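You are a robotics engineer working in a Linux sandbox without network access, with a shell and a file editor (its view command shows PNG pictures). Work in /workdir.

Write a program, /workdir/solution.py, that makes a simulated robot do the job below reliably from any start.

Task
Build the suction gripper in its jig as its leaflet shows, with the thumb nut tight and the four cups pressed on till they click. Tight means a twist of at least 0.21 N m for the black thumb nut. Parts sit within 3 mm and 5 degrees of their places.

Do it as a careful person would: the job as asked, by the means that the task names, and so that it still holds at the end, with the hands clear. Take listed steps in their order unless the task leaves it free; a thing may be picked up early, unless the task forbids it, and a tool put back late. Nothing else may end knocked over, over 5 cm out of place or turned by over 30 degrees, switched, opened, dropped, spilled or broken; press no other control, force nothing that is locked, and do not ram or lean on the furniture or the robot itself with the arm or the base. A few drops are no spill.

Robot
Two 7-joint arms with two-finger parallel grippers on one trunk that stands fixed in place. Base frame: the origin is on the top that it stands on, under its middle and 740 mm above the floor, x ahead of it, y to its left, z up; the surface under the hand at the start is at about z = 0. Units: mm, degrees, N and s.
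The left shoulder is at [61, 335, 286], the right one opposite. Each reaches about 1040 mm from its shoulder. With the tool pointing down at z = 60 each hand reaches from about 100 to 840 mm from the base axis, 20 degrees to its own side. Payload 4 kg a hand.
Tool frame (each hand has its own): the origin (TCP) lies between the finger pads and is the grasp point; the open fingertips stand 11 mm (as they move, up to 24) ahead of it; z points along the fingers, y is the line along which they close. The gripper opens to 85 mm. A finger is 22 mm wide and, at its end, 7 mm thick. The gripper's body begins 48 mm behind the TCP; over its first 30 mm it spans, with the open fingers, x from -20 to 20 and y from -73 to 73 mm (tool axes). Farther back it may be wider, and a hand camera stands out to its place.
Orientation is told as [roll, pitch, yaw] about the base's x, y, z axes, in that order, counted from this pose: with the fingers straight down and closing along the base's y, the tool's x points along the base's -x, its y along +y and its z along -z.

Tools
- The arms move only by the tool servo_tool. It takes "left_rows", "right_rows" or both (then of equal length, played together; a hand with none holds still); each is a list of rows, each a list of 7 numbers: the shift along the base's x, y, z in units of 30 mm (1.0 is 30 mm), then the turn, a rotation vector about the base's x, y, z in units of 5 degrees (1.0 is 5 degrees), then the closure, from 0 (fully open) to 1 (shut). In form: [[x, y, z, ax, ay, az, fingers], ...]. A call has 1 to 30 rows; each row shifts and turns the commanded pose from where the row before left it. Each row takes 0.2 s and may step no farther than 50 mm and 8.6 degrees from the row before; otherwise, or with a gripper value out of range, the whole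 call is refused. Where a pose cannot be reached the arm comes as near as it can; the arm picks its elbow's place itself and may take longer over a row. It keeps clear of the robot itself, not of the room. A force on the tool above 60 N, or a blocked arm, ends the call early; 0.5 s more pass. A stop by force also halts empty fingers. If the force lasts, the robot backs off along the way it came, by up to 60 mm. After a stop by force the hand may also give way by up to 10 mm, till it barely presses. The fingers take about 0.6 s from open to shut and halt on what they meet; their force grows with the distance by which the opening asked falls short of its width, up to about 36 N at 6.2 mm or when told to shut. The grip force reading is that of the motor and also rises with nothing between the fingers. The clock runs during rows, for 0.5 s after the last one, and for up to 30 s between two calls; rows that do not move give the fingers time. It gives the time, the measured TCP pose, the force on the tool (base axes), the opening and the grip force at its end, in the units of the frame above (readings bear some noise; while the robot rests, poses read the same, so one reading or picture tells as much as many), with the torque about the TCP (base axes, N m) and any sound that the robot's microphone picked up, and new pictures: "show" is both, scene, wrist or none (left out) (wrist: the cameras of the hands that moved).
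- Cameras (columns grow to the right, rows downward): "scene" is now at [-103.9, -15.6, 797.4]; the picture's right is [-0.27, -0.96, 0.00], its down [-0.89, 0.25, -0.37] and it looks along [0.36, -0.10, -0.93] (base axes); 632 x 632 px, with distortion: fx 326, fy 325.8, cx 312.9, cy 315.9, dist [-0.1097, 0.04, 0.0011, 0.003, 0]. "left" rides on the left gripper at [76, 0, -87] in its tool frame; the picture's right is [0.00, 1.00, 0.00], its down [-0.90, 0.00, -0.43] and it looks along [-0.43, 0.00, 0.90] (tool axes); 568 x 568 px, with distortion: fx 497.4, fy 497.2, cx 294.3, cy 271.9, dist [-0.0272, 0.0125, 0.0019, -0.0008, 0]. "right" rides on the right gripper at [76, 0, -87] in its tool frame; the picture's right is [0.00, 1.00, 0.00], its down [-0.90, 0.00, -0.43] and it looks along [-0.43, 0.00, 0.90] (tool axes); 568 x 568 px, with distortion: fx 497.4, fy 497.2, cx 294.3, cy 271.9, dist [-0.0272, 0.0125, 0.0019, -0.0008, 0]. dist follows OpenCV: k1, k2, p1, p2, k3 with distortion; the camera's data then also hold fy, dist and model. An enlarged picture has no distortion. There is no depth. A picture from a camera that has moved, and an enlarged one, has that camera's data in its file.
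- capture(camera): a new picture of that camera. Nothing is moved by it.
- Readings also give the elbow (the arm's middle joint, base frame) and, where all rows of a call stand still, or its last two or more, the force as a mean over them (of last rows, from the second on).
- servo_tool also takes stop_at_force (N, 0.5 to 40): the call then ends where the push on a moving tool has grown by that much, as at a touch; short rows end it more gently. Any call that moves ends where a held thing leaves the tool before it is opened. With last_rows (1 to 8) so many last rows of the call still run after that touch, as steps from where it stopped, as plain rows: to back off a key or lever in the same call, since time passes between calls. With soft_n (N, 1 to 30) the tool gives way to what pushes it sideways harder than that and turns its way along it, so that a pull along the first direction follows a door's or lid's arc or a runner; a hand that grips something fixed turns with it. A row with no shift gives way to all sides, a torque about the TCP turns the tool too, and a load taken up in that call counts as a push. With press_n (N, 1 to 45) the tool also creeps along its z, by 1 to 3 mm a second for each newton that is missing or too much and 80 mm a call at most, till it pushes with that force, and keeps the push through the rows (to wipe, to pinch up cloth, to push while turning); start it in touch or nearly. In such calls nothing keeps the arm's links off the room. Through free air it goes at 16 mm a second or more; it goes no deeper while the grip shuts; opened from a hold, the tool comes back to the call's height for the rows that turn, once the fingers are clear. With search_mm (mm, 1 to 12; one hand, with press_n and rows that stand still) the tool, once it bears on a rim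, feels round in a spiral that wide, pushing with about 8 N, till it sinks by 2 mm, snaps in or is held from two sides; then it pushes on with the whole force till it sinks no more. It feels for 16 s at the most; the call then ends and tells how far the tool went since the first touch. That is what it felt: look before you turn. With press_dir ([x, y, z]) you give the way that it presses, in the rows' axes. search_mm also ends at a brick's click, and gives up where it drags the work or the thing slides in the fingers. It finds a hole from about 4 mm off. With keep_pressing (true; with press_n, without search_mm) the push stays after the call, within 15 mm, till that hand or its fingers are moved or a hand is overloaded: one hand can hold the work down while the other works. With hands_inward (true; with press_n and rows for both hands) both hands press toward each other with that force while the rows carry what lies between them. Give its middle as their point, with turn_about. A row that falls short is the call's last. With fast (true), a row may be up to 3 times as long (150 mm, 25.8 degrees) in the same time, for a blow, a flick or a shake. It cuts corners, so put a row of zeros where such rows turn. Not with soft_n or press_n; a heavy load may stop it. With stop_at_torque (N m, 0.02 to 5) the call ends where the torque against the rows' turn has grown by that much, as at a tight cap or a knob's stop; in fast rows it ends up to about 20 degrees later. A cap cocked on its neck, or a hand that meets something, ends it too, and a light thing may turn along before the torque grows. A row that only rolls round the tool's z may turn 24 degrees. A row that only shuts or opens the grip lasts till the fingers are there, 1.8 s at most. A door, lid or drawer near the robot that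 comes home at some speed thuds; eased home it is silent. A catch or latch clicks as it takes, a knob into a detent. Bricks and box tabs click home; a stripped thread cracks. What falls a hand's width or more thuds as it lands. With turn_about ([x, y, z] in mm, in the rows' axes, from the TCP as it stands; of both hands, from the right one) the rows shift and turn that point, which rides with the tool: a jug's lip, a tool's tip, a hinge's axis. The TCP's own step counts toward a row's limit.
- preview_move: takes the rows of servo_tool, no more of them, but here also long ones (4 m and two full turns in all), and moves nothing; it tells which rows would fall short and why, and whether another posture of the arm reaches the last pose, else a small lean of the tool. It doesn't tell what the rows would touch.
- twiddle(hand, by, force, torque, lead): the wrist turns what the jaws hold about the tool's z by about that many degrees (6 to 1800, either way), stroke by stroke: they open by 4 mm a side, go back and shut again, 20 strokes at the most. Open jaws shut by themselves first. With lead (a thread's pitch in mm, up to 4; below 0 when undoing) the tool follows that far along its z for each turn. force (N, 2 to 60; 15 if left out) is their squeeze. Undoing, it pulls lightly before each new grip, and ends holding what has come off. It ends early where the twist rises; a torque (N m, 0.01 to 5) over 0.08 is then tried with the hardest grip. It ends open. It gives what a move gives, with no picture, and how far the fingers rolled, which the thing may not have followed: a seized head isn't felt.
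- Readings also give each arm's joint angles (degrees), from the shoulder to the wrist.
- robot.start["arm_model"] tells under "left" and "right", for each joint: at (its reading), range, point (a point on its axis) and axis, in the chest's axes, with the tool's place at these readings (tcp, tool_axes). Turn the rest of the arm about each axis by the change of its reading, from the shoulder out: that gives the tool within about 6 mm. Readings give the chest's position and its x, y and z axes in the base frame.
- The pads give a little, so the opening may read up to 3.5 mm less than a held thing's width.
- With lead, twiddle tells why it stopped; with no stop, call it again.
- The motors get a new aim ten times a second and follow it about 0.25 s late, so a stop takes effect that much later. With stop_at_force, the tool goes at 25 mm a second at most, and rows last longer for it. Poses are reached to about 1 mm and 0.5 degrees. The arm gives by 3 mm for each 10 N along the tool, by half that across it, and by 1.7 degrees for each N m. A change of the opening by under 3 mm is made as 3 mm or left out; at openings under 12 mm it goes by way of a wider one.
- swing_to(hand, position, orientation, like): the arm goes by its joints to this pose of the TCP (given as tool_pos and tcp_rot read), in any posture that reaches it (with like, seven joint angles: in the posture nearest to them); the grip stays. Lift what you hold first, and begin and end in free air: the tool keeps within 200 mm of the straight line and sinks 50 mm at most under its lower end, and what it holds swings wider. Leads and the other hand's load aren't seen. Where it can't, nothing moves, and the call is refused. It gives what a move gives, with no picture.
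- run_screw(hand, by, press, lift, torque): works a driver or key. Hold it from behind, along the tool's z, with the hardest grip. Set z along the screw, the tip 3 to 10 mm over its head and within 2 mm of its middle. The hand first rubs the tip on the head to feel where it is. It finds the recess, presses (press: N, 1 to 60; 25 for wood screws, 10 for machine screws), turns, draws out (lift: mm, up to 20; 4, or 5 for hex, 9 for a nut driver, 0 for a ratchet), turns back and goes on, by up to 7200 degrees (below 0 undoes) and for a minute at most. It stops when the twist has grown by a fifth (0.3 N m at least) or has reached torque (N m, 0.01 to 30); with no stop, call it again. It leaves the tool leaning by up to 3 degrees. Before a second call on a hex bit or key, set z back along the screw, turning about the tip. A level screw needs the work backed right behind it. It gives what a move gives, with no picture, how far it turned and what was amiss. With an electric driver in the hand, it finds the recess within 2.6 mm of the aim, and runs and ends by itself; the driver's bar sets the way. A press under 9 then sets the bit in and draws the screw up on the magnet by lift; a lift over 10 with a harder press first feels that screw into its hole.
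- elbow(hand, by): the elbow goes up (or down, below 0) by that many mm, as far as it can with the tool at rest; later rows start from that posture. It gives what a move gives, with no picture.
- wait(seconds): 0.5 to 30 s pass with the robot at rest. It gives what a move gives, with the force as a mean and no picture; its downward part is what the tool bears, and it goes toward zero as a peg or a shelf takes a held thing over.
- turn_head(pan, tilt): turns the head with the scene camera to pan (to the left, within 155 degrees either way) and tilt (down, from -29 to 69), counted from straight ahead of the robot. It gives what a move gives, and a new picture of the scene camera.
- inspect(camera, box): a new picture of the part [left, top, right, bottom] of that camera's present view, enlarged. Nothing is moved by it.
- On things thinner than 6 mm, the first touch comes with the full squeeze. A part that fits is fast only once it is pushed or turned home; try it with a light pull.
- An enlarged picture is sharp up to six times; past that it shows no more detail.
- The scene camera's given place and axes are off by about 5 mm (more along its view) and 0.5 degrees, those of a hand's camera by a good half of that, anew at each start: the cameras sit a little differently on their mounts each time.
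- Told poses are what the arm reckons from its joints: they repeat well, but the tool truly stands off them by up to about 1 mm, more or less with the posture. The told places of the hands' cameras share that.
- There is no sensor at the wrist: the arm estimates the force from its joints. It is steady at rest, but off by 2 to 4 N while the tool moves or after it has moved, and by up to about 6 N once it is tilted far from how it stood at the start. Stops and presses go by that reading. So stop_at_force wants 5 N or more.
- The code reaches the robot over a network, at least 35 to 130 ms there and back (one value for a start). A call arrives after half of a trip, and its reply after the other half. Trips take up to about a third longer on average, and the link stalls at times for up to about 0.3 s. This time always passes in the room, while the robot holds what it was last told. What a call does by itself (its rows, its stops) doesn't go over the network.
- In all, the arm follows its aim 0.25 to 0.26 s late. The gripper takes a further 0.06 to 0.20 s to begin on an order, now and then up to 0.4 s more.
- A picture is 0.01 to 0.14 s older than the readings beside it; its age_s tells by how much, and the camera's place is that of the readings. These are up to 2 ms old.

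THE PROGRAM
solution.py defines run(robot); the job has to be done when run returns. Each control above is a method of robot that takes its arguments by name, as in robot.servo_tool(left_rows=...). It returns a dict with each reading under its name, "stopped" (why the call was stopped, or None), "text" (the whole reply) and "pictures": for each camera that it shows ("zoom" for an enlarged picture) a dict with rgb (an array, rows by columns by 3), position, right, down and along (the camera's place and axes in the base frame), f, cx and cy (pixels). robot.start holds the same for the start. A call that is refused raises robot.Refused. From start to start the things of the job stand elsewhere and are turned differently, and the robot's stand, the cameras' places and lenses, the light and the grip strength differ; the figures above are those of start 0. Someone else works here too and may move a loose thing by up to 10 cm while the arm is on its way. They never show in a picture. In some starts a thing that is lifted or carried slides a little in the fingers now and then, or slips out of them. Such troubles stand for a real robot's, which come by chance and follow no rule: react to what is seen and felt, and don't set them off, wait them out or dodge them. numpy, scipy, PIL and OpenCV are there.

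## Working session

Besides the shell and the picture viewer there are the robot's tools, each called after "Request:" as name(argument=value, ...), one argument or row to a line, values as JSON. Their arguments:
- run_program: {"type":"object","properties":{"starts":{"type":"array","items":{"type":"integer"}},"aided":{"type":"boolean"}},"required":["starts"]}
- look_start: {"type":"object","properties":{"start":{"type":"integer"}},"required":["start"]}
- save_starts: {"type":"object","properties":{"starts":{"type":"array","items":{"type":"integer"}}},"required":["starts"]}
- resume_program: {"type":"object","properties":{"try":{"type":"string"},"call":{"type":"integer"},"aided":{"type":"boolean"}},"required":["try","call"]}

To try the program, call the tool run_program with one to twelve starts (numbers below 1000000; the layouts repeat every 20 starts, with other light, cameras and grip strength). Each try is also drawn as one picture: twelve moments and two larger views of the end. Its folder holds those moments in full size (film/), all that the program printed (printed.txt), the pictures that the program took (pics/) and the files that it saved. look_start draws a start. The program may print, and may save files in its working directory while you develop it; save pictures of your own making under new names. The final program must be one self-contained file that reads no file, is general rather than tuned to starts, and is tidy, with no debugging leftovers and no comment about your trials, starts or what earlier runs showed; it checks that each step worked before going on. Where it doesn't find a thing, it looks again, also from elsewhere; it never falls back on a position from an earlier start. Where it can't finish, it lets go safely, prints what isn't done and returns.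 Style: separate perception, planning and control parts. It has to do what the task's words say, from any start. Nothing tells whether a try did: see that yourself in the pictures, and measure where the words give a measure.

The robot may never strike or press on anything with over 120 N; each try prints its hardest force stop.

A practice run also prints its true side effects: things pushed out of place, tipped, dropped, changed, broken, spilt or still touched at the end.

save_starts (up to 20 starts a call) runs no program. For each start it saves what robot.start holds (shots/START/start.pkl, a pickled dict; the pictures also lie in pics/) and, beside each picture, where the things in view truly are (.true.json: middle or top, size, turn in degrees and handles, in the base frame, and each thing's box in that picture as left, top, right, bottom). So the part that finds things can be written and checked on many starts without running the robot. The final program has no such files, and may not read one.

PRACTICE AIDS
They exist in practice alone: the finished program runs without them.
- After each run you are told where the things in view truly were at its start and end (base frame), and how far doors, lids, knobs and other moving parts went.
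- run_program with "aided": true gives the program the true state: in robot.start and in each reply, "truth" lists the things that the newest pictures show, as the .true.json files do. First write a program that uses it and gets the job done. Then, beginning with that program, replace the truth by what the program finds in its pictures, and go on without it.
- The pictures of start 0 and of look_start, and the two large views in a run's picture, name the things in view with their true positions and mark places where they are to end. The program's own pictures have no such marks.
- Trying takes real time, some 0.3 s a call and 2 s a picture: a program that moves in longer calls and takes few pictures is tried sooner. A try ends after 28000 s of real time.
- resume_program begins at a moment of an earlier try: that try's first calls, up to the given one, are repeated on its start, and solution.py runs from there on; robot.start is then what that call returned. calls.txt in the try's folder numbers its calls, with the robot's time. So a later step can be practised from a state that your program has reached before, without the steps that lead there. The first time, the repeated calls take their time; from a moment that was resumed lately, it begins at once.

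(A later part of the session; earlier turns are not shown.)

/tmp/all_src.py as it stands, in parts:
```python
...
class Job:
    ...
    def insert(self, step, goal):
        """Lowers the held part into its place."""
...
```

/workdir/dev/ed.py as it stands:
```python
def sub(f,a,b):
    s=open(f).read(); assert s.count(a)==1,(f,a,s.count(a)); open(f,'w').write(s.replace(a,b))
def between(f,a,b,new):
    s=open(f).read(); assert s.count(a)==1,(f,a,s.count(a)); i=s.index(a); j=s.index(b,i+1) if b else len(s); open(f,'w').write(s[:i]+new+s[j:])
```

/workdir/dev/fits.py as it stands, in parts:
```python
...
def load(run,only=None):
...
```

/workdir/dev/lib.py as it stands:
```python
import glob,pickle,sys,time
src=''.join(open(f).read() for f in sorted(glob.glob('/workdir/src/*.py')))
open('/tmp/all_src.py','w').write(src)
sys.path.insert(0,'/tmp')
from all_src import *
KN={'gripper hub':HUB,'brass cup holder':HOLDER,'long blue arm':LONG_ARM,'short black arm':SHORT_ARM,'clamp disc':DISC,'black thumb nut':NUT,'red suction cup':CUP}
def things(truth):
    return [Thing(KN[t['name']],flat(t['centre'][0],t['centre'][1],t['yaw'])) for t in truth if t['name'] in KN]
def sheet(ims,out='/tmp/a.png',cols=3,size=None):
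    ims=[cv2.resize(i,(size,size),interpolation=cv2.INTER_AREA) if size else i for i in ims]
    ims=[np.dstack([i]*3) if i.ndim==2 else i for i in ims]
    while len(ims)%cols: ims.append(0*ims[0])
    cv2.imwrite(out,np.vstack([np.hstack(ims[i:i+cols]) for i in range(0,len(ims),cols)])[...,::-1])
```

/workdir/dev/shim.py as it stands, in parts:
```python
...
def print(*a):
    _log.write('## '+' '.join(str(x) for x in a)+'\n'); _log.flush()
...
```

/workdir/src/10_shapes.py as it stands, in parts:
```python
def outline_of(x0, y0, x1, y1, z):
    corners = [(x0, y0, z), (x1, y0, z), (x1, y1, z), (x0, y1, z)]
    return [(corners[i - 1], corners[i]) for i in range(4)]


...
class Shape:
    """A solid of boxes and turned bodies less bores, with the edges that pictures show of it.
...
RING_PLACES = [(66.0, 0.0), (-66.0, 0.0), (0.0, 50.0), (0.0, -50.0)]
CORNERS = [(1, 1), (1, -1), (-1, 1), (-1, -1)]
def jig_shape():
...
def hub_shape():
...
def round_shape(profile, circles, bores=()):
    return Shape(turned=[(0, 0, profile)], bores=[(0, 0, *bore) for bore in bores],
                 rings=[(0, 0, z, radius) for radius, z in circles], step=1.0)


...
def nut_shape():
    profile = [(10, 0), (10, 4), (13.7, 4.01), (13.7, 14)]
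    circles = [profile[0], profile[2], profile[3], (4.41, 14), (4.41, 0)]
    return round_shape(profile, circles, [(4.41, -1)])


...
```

View /workdir/start0/pics/000_scene.png

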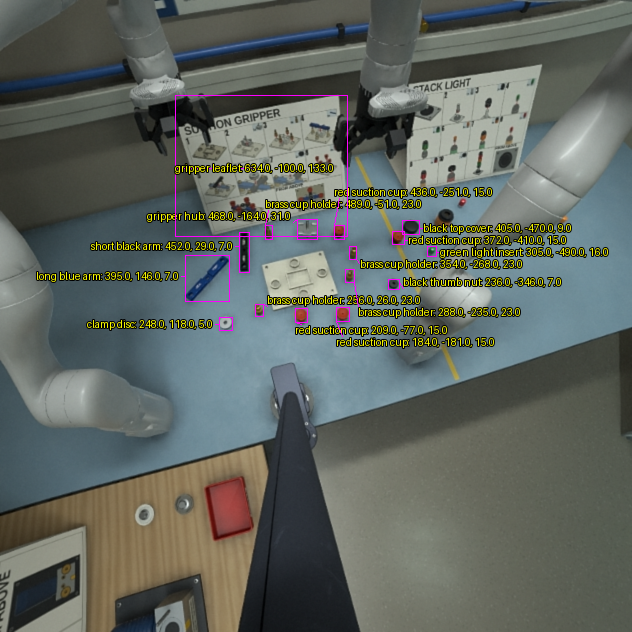

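```bash
cd /workdir && cp -r src /tmp/src_018 && cat > /tmp/e.py <<'EOF'
import sys; sys.path.insert(0,'dev')
from ed import *
f='src/10_shapes.py'
between(f,'def jig_shape():','def hub_shape():','''def jig_shape():
    outer, inner, plate, frame, ring = (33.04, 26.06), (28.63, 21.58), 10.0, 16.3, 18.1
    boxes = [((-90, -72, 0), (90, 72, plate))]
    for side in (-1, 1):
        boxes.append(((-outer[0], side * inner[1], 0), (outer[0], side * outer[1], frame)))
        boxes.append(((side * inner[0], -outer[1], 0), (side * outer[0], outer[1], frame)))
    lines = outline_of(-89.64, -71.7, 89.64, 71.7, 8.6)
    for x, y in (outer, inner):
        lines += outline_of(-x, -y, x, y, plate) + outline_of(-x, -y, x, y, frame)
    circles = [(ring, 14.46), (plate, 14.46), (ring, 11.3), (16.5, 10.4), (plate, 10.4)]
    rings = [(x, y, z, radius) for x, y in RING_PLACES for z, radius in circles]
    rings += [(77.93 * i, 59.97 * j, 12.0, 3.76) for i, j in CORNERS]
    bores = [(x, y, radius, floor) for x, y in RING_PLACES for radius, floor in ((10.4, plate), (11.3, 16.5))]
    turned = [(x, y, [(14.46, plate - 1), (14.46, ring)]) for x, y in RING_PLACES]
    return Shape(boxes, turned, bores, lines, rings, step=2.5)


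''')
EOF
python3 /tmp/e.py; cd dev; time python3 t_cal.py; cat g_joint.py g_parts.py | head -120
```

```text
10 left [ 0.61 -0.03  2.45  0.05 -0.06 -0.08] 0.86 [-0.99  0.5   0.15 -1.15  0.34  0.15 -1.2   0.57  0.16]
10 right [ 0.4  -0.89  6.66  0.03 -0.06 -0.04] 0.87 [-0.69  0.64  0.15 -0.71  0.59  0.16 -0.65  0.61  0.15]
11 left [-1.27  0.42 -0.12  0.05 -0.14 -0.03] 0.84 [ 0.03  0.86 -0.1  -0.16  0.87 -0.15 -0.08  1.07 -0.04]
11 right [-1.4  -2.59 -4.51  0.1  -0.09 -0.01] 0.83 [-0.05  0.4  -0.04 -0.02  0.29 -0.06  0.04  0.39 -0.07]
4 left [ 0.22 -0.07 -1.21 -0.09  0.08  0.04] 0.87 [ 0.47  0.51 -0.1   0.21  0.54 -0.08  0.34  0.76 -0.06]
4 right [-0.07 -2.07  0.25  0.13 -0.09 -0.03] 0.77 [ 0.69  1.16 -0.18  0.57  0.49 -0.15  1.11  0.68 -0.2 ]
5 left [ 2.08  3.15 -0.95 -0.19  0.17  0.02] 0.86 [ 0.08 -0.32  0.02  0.07 -0.28 -0.04  0.11 -0.28  0.01]
5 right [ 1.75 -1.61  3.01  0.07  0.15  0.04] 0.82 [-0.27  0.05 -0.11 -0.21  0.02 -0.1  -0.21  0.09 -0.12]
6 left [-0.62  2.07  1.64 -0.21 -0.1  -0.  ] 0.87 [-1.36  0.88 -0.18 -1.21  0.75 -0.2  -1.36  0.67 -0.11]
6 right [ 0.88 -1.6  -1.   -0.05 -0.12 -0.08] 0.81 [-0.63  0.2  -0.26 -0.71  0.19 -0.24 -0.65  0.12 -0.27]
7 left [-0.97 -0.83 -0.89 -0.27 -0.17 -0.02] 0.82 [-0.46  0.9   0.31 -0.76  0.67  0.33 -0.8   1.13  0.36]
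7 right [ 1.82  0.11 -1.03  0.12  0.01 -0.03] 0.85 [ 0.6   1.18 -0.03  0.77  1.18  0.03  0.68  1.34  0.02]
8 left [-1.64 -2.79  7.93  0.13 -0.    0.07] 0.79 [-0.44  0.31  0.12 -0.62  0.6   0.1  -0.35  0.68  0.13]
8 right [ 0.86  0.43  2.61 -0.03  0.07  0.06] 0.82 [-0.11  0.22 -0.06 -0.35  0.37 -0.06 -0.32  0.09 -0.1 ]
9 left [ 2.07  2.86  2.34 -0.29  0.02 -0.02] 0.87 [-0.34  1.09 -0.17 -0.19  0.95 -0.19 -0.38  0.89 -0.13]
9 right [ 0.27 -0.09  3.77  0.05  0.06  0.06] 0.87 [ 0.56  0.8  -0.43  0.85  0.96 -0.42  0.6   1.1  -0.46]
[ 0.31 -0.22  1.31 -0.02 -0.02 -0.  ] [1.2  1.72 3.06 0.14 0.1  0.04]
from t_sc import *
def jig(p):
    px,py,pz,ox,oy,ix,iy,fz,ro,rz,rc,rb,cz,ax,ay,sx,sy,sr,sz=p
    outer,inner,plate,frame,ring=(ox,oy),(ix,iy),10.,fz,rz
    RP=[(ax,0),(-ax,0),(0,ay),(0,-ay)]
    boxes=[((-px,-py,0),(px,py,plate))]
    for side in(-1,1):
        boxes.append(((-outer[0],side*inner[1],0),(outer[0],side*outer[1],frame))); boxes.append(((side*inner[0],-outer[1],0),(side*outer[0],outer[1],frame)))
    lines=outline_of(-px,-py,px,py,pz)
    for x,y in(outer,inner): lines+=outline_of(-x,-y,x,y,plate)+outline_of(-x,-y,x,y,frame)
    circles=[(ring,ro),(plate,ro),(ring,rc),(cz,rb),(plate,rb)]
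    rings=[(x,y,z,r) for x,y in RP for z,r in circles]+[(sx*i,sy*j,sz,sr) for i,j in CORNERS]
    bores=[(x,y,r,f) for x,y in RP for r,f in((rb,plate),(rc,cz))]
    return Shape(boxes,[(x,y,[(ro,9),(ro,ring)]) for x,y in RP],bores,lines,rings,step=2.5)
names='px py pz ox oy ix iy fz ro rz rc rb cz ax ay sx sy sr sz'.split()
p=np.array([90,72,9.5,33.15,26.15,28.6,21.6,16.7,14.5,18,11.5,10.4,16.6,66,50,78,60,3.8,12.])
G=[]
for run in sorted(glob.glob('/workdir/runs/018*')+glob.glob('/workdir/runs/017_start[013]')):
    s=int(run.split('start')[-1]); M=picmap(run); L={int(l.split()[0]):l.rstrip() for l in open(run+'/log.txt') if re.match(r' *\d+ t',l)}
    F=load(run,lambda f:f['kind']=='jig' and f['spread'][0]<2)[:5]
    for h,V in calviews(run).items():
        low=[]
        for f in F:
            if L[f['n']].endswith(h): v=rawview(M[f['n']]); v.hidden=f['view'].hidden; low.append(v)
        if len(low)<2 or '017' in run and h=='right': continue
        rough=found_near(V[1],JIG,[flat(*JT[s],90+y) for y in(-2,0,2)],25); c,sup=camera_correction(V,rough)
        VV=V+low; J=refined(View(V[1].rgb,V[1].pose@c,V[1].focal,V[1].centre),rough,reach=6.)
        G.append(dict(V=VV,J=J.pose,x=np.r_[c[:3,3],rotation_vector(c),np.zeros(3+3*len(VV))]))
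print(len(G))
def poses(g,x): return [v.pose@inv(twist(x[:6]))@inv(v.pose)@shift(*x[9+3*i:12+3*i])@g['J']@flat(*x[6:9]) for i,v in enumerate(g['V'])]
p0=p.copy()
for reach in(5,4,3,3,2.5,2.5,2,2):
    S=jig(p); dS=[]
    for k in range(len(p)):
        for e in(1e-4,-1e-4):
            c=jig(p+e*np.eye(len(p))[k]).creases
            if c.shape==S.creases.shape: dS.append((c-S.creases)[:,:3]/e); break
    H=np.eye(len(p))/.7**2; b=(p-p0)/.7**2; back=[]
    for g in G:
        x=g['x']; P=poses(g,x); Ja=[];Jb=[];E=[];W=[]
        Pk=[poses(g,x+1e-4*u) for u in np.eye(len(x))]
        for i,v in enumerate(g['V']):
            pts,d=S.creases[:,:3],S.creases[:,3:]; px=v.project(apply(P[i],pts)); ok=S.in_sight(pts,apply(inv(P[i]),v.eye))&v.shows(px)
            pts,d,px=pts[ok],d[ok],px[ok]; al=v.project(apply(P[i],pts+.01*d))-px; al/=norm(al,axis=1,keepdims=True); n=np.c_[al[:,1],-al[:,0]]
            st,w=nearest_edges(v,px,n,reach); E.append(-st); W.append(np.minimum(w/12,1)/(1+(st/(.4*reach))**2)/10)
            Ja.append(np.column_stack([((v.project(apply(P[i],pts+1e-3*q[ok]))-px)*n).sum(1)/1e-3 for q in dS]))
            Jb.append(np.column_stack([((v.project(apply(q[i],pts))-px)*n).sum(1)/1e-4 for q in Pk]))
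        A,B,E,W=np.vstack(Ja),np.vstack(Jb),np.concatenate(E),np.concatenate(W)
        pr=1/np.array([3]*3+[.3]*3+[5,5,3]+[.3,.3,.15]*len(g['V']))**2
        Hb=np.linalg.inv(B.T*W@B+np.diag(pr)); gb=B.T@(W*E)+pr*x; C=A.T*W@B
        H+=A.T*W@A-C@Hb@C.T; b+=A.T@(W*E)-C@Hb@gb; back.append((Hb,gb,C))
    dp=-np.linalg.solve(H,b); p+=dp
    for g,(Hb,gb,C) in zip(G,back): g['x']=g['x']-Hb@(gb+C.T@dp)
    print(reach,np.abs(dp).max().round(2),np.mean([g['x'][:6] for g in G],0))
print({n:round(v,2) for n,v in zip(names,p.tolist())}); print(np.sqrt(np.diag(np.linalg.inv(H))))
from vis import *
from g_jig import camfix,D
jp=pickle.load(open('jigpar.pkl','rb'))
def lathe(prof,bore=None,rings=None,walls=None,extra=(),step=1.):
    return Shape(lathes=[(0,0,prof)],bores=[(0,0)+b for b in (bore or [])],rings=[(0,0,prof[i][1],prof[i][0]) for i in rings]+[(0,0,z,r) for r,z in extra],walls=[(0,0,prof[i],prof[i+1]) for i in walls],step=step)
def cup(p):
    pr=[(p['rn'],0),(p['rn'],p['zn']),(p['q1'],p['z1']),(p['rw'],p['zw1']),(p['q2'],p['z2']),(p['rw'],p['zw2']),(p['q3'],p['z3'])]
    return lathe(pr,[(p['ri'],p['zh'])],[0,2,4,6],[0,5],[(p['rh'],p['zh']),(p['ri'],p['z3'])])
def holder(p):
    pr=[(p['rb'],0),(p['rb'],p['zb']),(p['rs'],p['zb']+.01),(p['rs'],p['z1']),(p['rs'],p['z3']),(p['rt'],p['zt'])]
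    return lathe(pr,[],[0,1,4,5],[0,2,4],[(p['rh'],p['zt'])])
def nut(p):
    pr=[(p['rn'],0),(p['rn'],p['zn']),(p['r'],p['zn']+.01),(p['r'],p['h'])]
    return lathe(pr,[(p['rh'],-1)],[2,3],[2],[(p['rh'],p['h'])])
def disc(p):
    pr=[(p['r'],0),(p['r'],p['h']-p['c']),(p['r']-p['c'],p['h'])]
    return lathe(pr,[(p['rh'],-1),(p['rh']+p['ci'],p['h']-p['ci'])],[0,1,2],[0],[(p['rh'],p['h']-p['ci']),(p['rh']+p['ci'],p['h'])])
def hub(p):
    a,b,h,t,ia,ib=p['a'],p['b'],p['h'],p['t'],p['ia'],p['ib']
    B=[(min(i*ia,i*a),min(j*ib,j*b),max(i*ia,i*a),max(j*ib,j*b)) for i in(-1,1) for j in(-1,1)]
    st=[(p['rs'],h),(p['rs'],p['zs']-1.2),(p['rt'],p['zs'])]
    return Shape(boxes=[((-a,-b,0),(a,b,h))]+[((q[0],q[1],0),(q[2],q[3],t)) for q in B],lathes=[(0,0,st)],lines=rect(-a,-b,a,b,h)+rect(-a,-b,a,b,0)+posts(-a,-b,a,b,0,h)+[l for q in B for l in rect(*q,t)],rings=[(0,0,p['zs'],p['rt'])],walls=[(0,0,st[0],st[1])],step=1.)
def bar(p):
    a,b,h,n,m=p['a'],p['b'],p['h'],p['n'],p['m']; up=p['up']
    lines=rect(n,-b,a,b,h)+rect(-a,-b,-n,b,h)+posts(-a,-b,a,b,0,h)
    lines+= rect(-a,-b,a,b,0)+rect(-n,-b,n,b,m) if up else rect(n,-b,a,b,0)+rect(-a,-b,-n,b,0)+rect(-n,-b,n,b,m)+rect(-n,-b,n,b,h)[::2]
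    lines+= posts(-n,-b,n,b,m,h) if up else posts(-n,-b,n,b,0,m)
    return Shape(boxes=[((n,-b,0),(a,b,h)),((-a,-b,0),(-n,b,h)),((-a,-b,0 if up else m),(a,b,m if up else h))],bores=[(-p['s'],0,p['re'],-1),(p['s'],0,p['re'],-1),(0,0,p['rc'],-1)],lines=lines,rings=[(-p['s'],0,h,p['re']),(p['s'],0,h,p['re']),(0,0,m if up else h,p['rc']),(-p['s'],0,0,p['re']),(p['s'],0,0,p['re'])],step=1.5)
S=[]
def go(name,n,build,x,y,yaw,dims,fixed=(),useyaw=False,extra={}):
    V=[load(D+f'{name}{i}.pkl') for i in n]
    par={**jp,'x':x,'y':y,'z':0,'yaw':yaw,**dims,**extra}
    pv=[v.name+str(i) for v in V for i in range(3)]
    for k in pv: par[k]=0.
    pr={k:.3 for k in pv}
    po=['x','y']+(['yaw'] if useyaw else [])
    par=gfit(build,par,V,po+pv,Ws=(20,14,10),camfix=camfix,prior=pr,verbose=False)
    pr={k:.3 for k in pv}; pr.update({k:1. for k in dims})
    par=gfit(build,par,V,po+[k for k in dims if k not in fixed]+pv,Ws=(10,7,5,4,3),camfix=camfix,prior=pr,verbose=False)
    print(name,{k:round(float(par[k]),2) for k in po+list(dims)},np.round([par[k] for k in pv],1))
    S.append(V[0]); S.append(V[-1])
go('cup',[0,1],cup,184,-181,0,dict(rn=10.5,zn=10,q1=15,z1=14,rw=11,zw1=17.5,q2=15.5,z2=21,zw2=24,q3=16,z3=30,ri=15,rh=2,zh=25),fixed=('z3','zn','zw1'))
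go('holder',[0,1],holder,288,-235,0,dict(rb=9.9,zb=22,rs=6,z1=37,z3=43,rt=4,zt=46,rh=2),fixed=('zt','z1'))
go('nut',[0,1],nut,236,-346,0,dict(rn=10,zn=4,r=13.7,h=14,rh=4.4),fixed=('h','rn'))
go('disc',[0,1],disc,248,118,0,dict(r=17,h=9,c=.5,rh=4.6,ci=.8),fixed=('h',))
go('hub',[0,1,2],hub,468,-164,-107,dict(a=28,b=21,h=22,t=28,ia=12,ib=12,rs=4,zs=61,rt=3),useyaw=True,fixed=('zs',))
go('blue',[0,1,2],bar,395,146,-51,dict(a=79,b=11,h=14,n=11.5,m=7,s=66,re=6.8,rc=4.8),useyaw=True,extra=dict(up=1),fixed=('h',))
go('black',[0,1],bar,452,29,169,dict(a=63,b=11,h=14,n=11.5,m=7,s=50,re=6.8,rc=4.8),useyaw=True,extra=dict(up=0),fixed=('h',))
show([S[i] for i in (1,3,5,7,8,9,11,12)],'/tmp/a.png',4,400)
real	0m24.849s
user	0m24.423s
sys	0m0.280s
```

```bash
cd /workdir/dev && grep -n "HELD thumb\|HELD suction" ../runs/018_start5/log.txt | head; python3 - <<'EOF'
import pickle
F=pickle.load(open('/workdir/runs/018_start5/fits.pkl','rb'))
print([(f['n'],f['kind'][-4:],round(f['score'],2)) for f in F if f['kind'] in('thumb nut','suction cup')][:30])
EOF
```

```text
266:## HELD thumb nut s0.68 moved[-2.0, -0.2, 1.6] [-0.0, 2.6, 0.0] tilt 2.7 TRUE d[2.2, 0.1, -1.9] tilt 0
272:## HELD thumb nut s0.72 moved[0.2, 0.1, 0.1] [0.0, 0.0, -0.0] tilt 0.2 TRUE d[1.8, 0.6, -2.0] tilt 3
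307:## HELD suction cup s0.54 moved[-0.2, 0.0, -0.1] [-0.0, 0.0, -0.0] tilt 0.3 TRUE d[1.1, -0.3, -0.5] tilt 0
333:## HELD suction cup s0.52 moved[-0.6, 0.3, -0.1] [0.0, 0.0, -0.0] tilt 0.1 TRUE d[1.1, 0.3, -0.5] tilt 0
359:## HELD suction cup s0.54 moved[-0.6, -0.2, -0.1] [-0.0, 0.0, -0.0] tilt 0.1 TRUE d[1.3, 0.6, -0.7] tilt 0
387:## HELD suction cup s0.54 moved[-0.9, -0.2, -0.1] [-0.0, 0.0, -0.0] tilt 0.1 TRUE d[1.1, 0.5, -0.5] tilt 0
[(189, ' nut', 0.73), (191, ' nut', 0.69), (198, ' nut', 0.58), (198, ' nut', 0.68), (200, ' nut', 0.72), (200, ' nut', 0.72), (211, ' nut', 0.67), (218, ' cup', 0.75), (220, ' cup', 0.63), (227, ' cup', 0.54), (227, ' cup', 0.54), (233, ' cup', 0.65), (236, ' cup', 0.75), (238, ' cup', 0.63), (245, ' cup', 0.52), (245, ' cup', 0.51), (251, ' cup', 0.67), (254, ' cup', 0.76), (256, ' cup', 0.59), (263, ' cup', 0.54), (263, ' cup', 0.54), (270, ' cup', 0.72), (273, ' cup', 0.74), (275, ' cup', 0.66), (282, ' cup', 0.54), (282, ' cup', 0.53), (289, ' cup', 0.68)]
```

```bash
cd /workdir/dev && python3 fits.py 018_start5 189 191 198p 198r 218 220 227 227r
```

```text
(no output)
```

View /tmp/a.png

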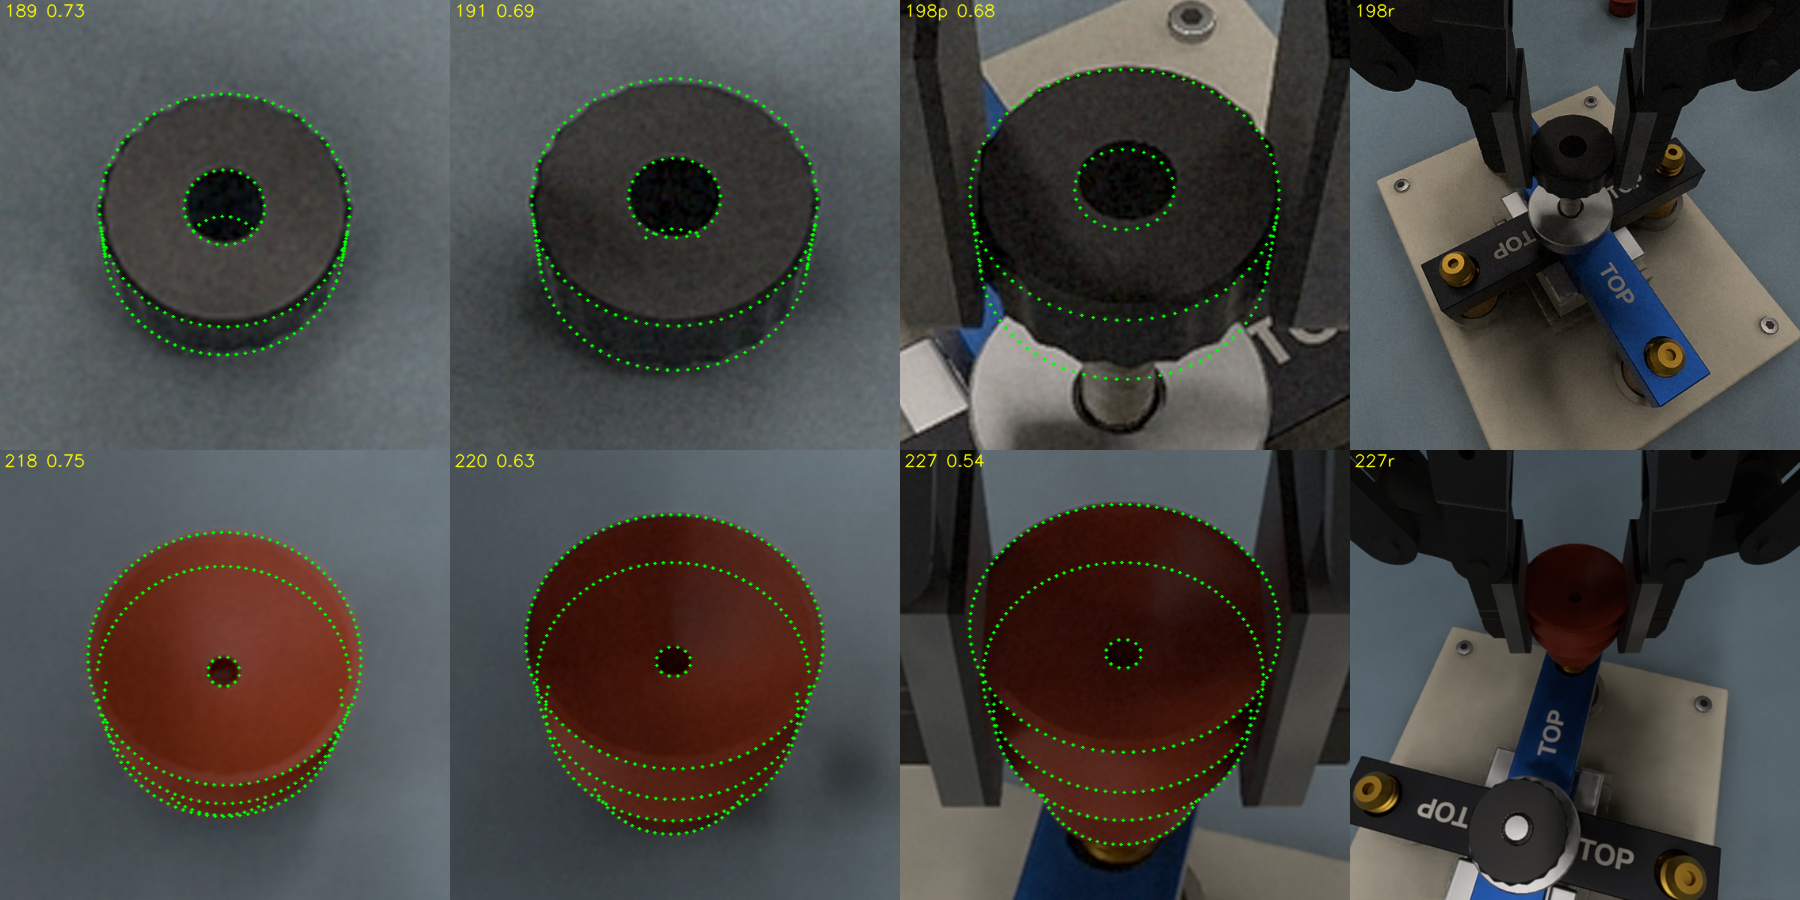

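```bash
cd /workdir && cat > /tmp/e.py <<'EOF'
import sys; sys.path.insert(0,'dev')
from ed import *
f='src/10_shapes.py'
between(f,'def nut_shape():','def finger_reach','''def nut_shape():
    profile = [(10, 0), (10, 4), (13.35, 4.01), (13.35, 13.7), (13.1, 14)]
    circles = [profile[0], (13.2, 4.01), profile[4], (4.3, 14), (4.3, 0)]
    return round_shape(profile, circles, [(4.3, -1)])


def cup_shape():
    profile = [(10.55, 0), (10.55, 10), (15.03, 14.4), (11.1, 17.5), (15.45, 21.4),
               (11.1, 23.9), (15.9, 30)]
    hollow = [(5.0, 24.4), (9.0, 25.8), (12.0, 27.4), (14.3, 29.2)]
    return round_shape(profile, profile[::2] + [(1.92, 24.5)], hollow)


''')
EOF
python3 /tmp/e.py; python3 - <<'EOF'
import pickle,numpy as np
np.set_printoptions(suppress=True,precision=2,linewidth=200)
s=pickle.load(open('/workdir/shots/0/start.pkl','rb'))
for h in ('left','right'):
    m=s['arm_model'][h]
    for k,v in m.items(): print(h,k,np.array(v).tolist())
print([k for k in s])
EOF
cat dev/g_side.py | head -30; ls runs/004_start0 runs/005_start0 | head -60
```

```text
left at [12.52, 34.84, -30.02, 59.74, 16.59, 89.28, 141.88]
left range [[-175.0, 175.0], [-126.0, 126.0], [-175.0, 175.0], [2.0, 145.0], [-175.0, 175.0], [-117.0, 117.0], [-175.0, 175.0]]
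left point [[60.0, 330.0, -128.3], [61.2, 335.2, 0.0], [179.9, 315.4, 172.7], [293.4, 284.6, 347.2], [453.6, 151.1, 346.2], [536.9, 85.6, 344.8], [536.6, 85.5, 177.3]]
left axis [[0.0, 0.0, -1.0], [0.2168, 0.9762, 0.0], [0.5577, -0.1238, 0.8208], [0.5885, 0.7563, -0.2857], [0.7866, -0.6173, -0.0136], [0.6173, 0.7867, -0.0003], [-0.001, 0.0003, -1.0]]
left slides [False, False, False, False, False, False, False]
left tcp [536.5, 85.5, 35.3]
left tool_axes [[-1.0, 0.0, 0.001], [0.0, 1.0, 0.0003], [-0.001, 0.0003, -1.0]]
right at [119.65, -31.3, 73.12, 100.57, 29.84, 89.46, 130.5]
right range [[-175.0, 175.0], [-126.0, 126.0], [-175.0, 175.0], [2.0, 145.0], [-175.0, 175.0], [-117.0, 117.0], [-175.0, 175.0]]
right point [[60.0, -330.0, -128.3], [64.7, -327.3, 0.0], [124.3, -419.2, 179.8], [174.2, -510.5, 362.7], [305.4, -348.4, 364.1], [374.0, -267.8, 363.3], [374.1, -267.6, 195.8]]
right axis [[0.0, 0.0, 1.0], [-0.869, -0.4948, 0.0], [-0.257, 0.4514, -0.8545], [-0.657, 0.5668, 0.4971], [-0.6496, -0.7602, 0.0084], [-0.7603, 0.6496, -0.0006], [-0.0011, -0.0004, 1.0]]
right slides [False, False, False, False, False, False, False]
right tcp [374.3, -267.6, 53.8]
right tool_axes [[-1.0, 0.0003, -0.0011], [0.0003, 1.0, 0.0004], [0.0011, 0.0004, -1.0]]
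['stopped', 'text', 'time_s', 'left_tool_pos', 'left_tcp_rot', 'left_contact_force', 'left_torque', 'left_grip_width', 'left_grip_force', 'left_joint angles', 'left_elbow', 'right_tool_pos', 'right_tcp_rot', 'right_contact_force', 'right_torque', 'right_grip_width', 'right_grip_force', 'right_joint angles', 'right_elbow', 'chest position', 'chest axes', 'head pan, tilt', 'pictures', 'arm_model']
# side view rectified onto the vertical plane through the axis, with a mm grid
from vis import *
from g_jig import camfix,D
jp=pickle.load(open('jigpar.pkl','rb'))
out=[]
for f,(x,y),H in [('cup0',(184,-181),32),('holder0',(288,-235),48),('hub0',(468,-164),63)]:
    v=load(D+f+'.pkl'); Tc=camfix(jp,v)
    e=Tc[:3,3]-[x,y,0]; s=np.array([-e[1],e[0],0]); s/=np.linalg.norm(s)
    k=640/(H+14); W=int(520/k/2)
    r=(np.arange(520)-260)/k; z=H+6-np.arange(640)/k
    P=np.array([x,y,0])+r[None,:,None]*s+z[:,None,None]*np.array([0,0,1])
    u=v.pix(app(inv(Tc),P)).astype(np.float32)
    im=cv2.remap(np.clip(255*(v.rgb/255.)**.7,0,255).astype(np.uint8),u[...,0],u[...,1],cv2.INTER_CUBIC)
    for zz in range(0,H+1,2):
        yy=int((H+6-zz)*k); cv2.line(im,(0,yy),(519 if zz%10==0 else 40,yy),(255,255,0),1); cv2.putText(im,str(zz),(42,yy+4),0,.35,(255,255,255))
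    for rr in range(-W//5*5,W+1,5):
        xx=int(260+rr*k); cv2.line(im,(xx,620),(xx,640),(255,255,0),1); cv2.putText(im,str(rr),(xx-6,615),0,.35,(255,255,255))
    out.append(im)
cv2.imwrite('/tmp/a.png',np.hstack(out)[...,::-1])
runs/004_start0:
black0.pkl
black1.pkl
blue0.pkl
blue1.pkl
blue2.pkl
calls.txt
cup0.pkl
cup1.pkl
disc0.pkl
disc1.pkl
film
film.png
frameR0.pkl
frameR8.pkl
holder0.pkl
holder1.pkl
hub0.pkl
hub1.pkl
hub2.pkl
jigL0.pkl
jigL1.pkl
jigL2.pkl
jigL3.pkl
jigL4.pkl
jigL5.pkl
jigR0.pkl
jigR1.pkl
jigR2.pkl
jigR3.pkl
jigR4.pkl
jigR5.pkl
jigR6.pkl
jigR7.pkl
jigR8.pkl
nut0.pkl
nut1.pkl
pics
printed.txt
ringR0.pkl
ringR8.pkl
solution.py

runs/005_start0:
calls.txt
film
film.png
grip0.pkl
grip1.pkl
grip2.pkl
grip3.pkl
grip4.pkl
gripL0.pkl
gripL1.pkl
gripL2.pkl
gripL3.pkl
gripL4.pkl
pics
printed.txt
solution.py
```

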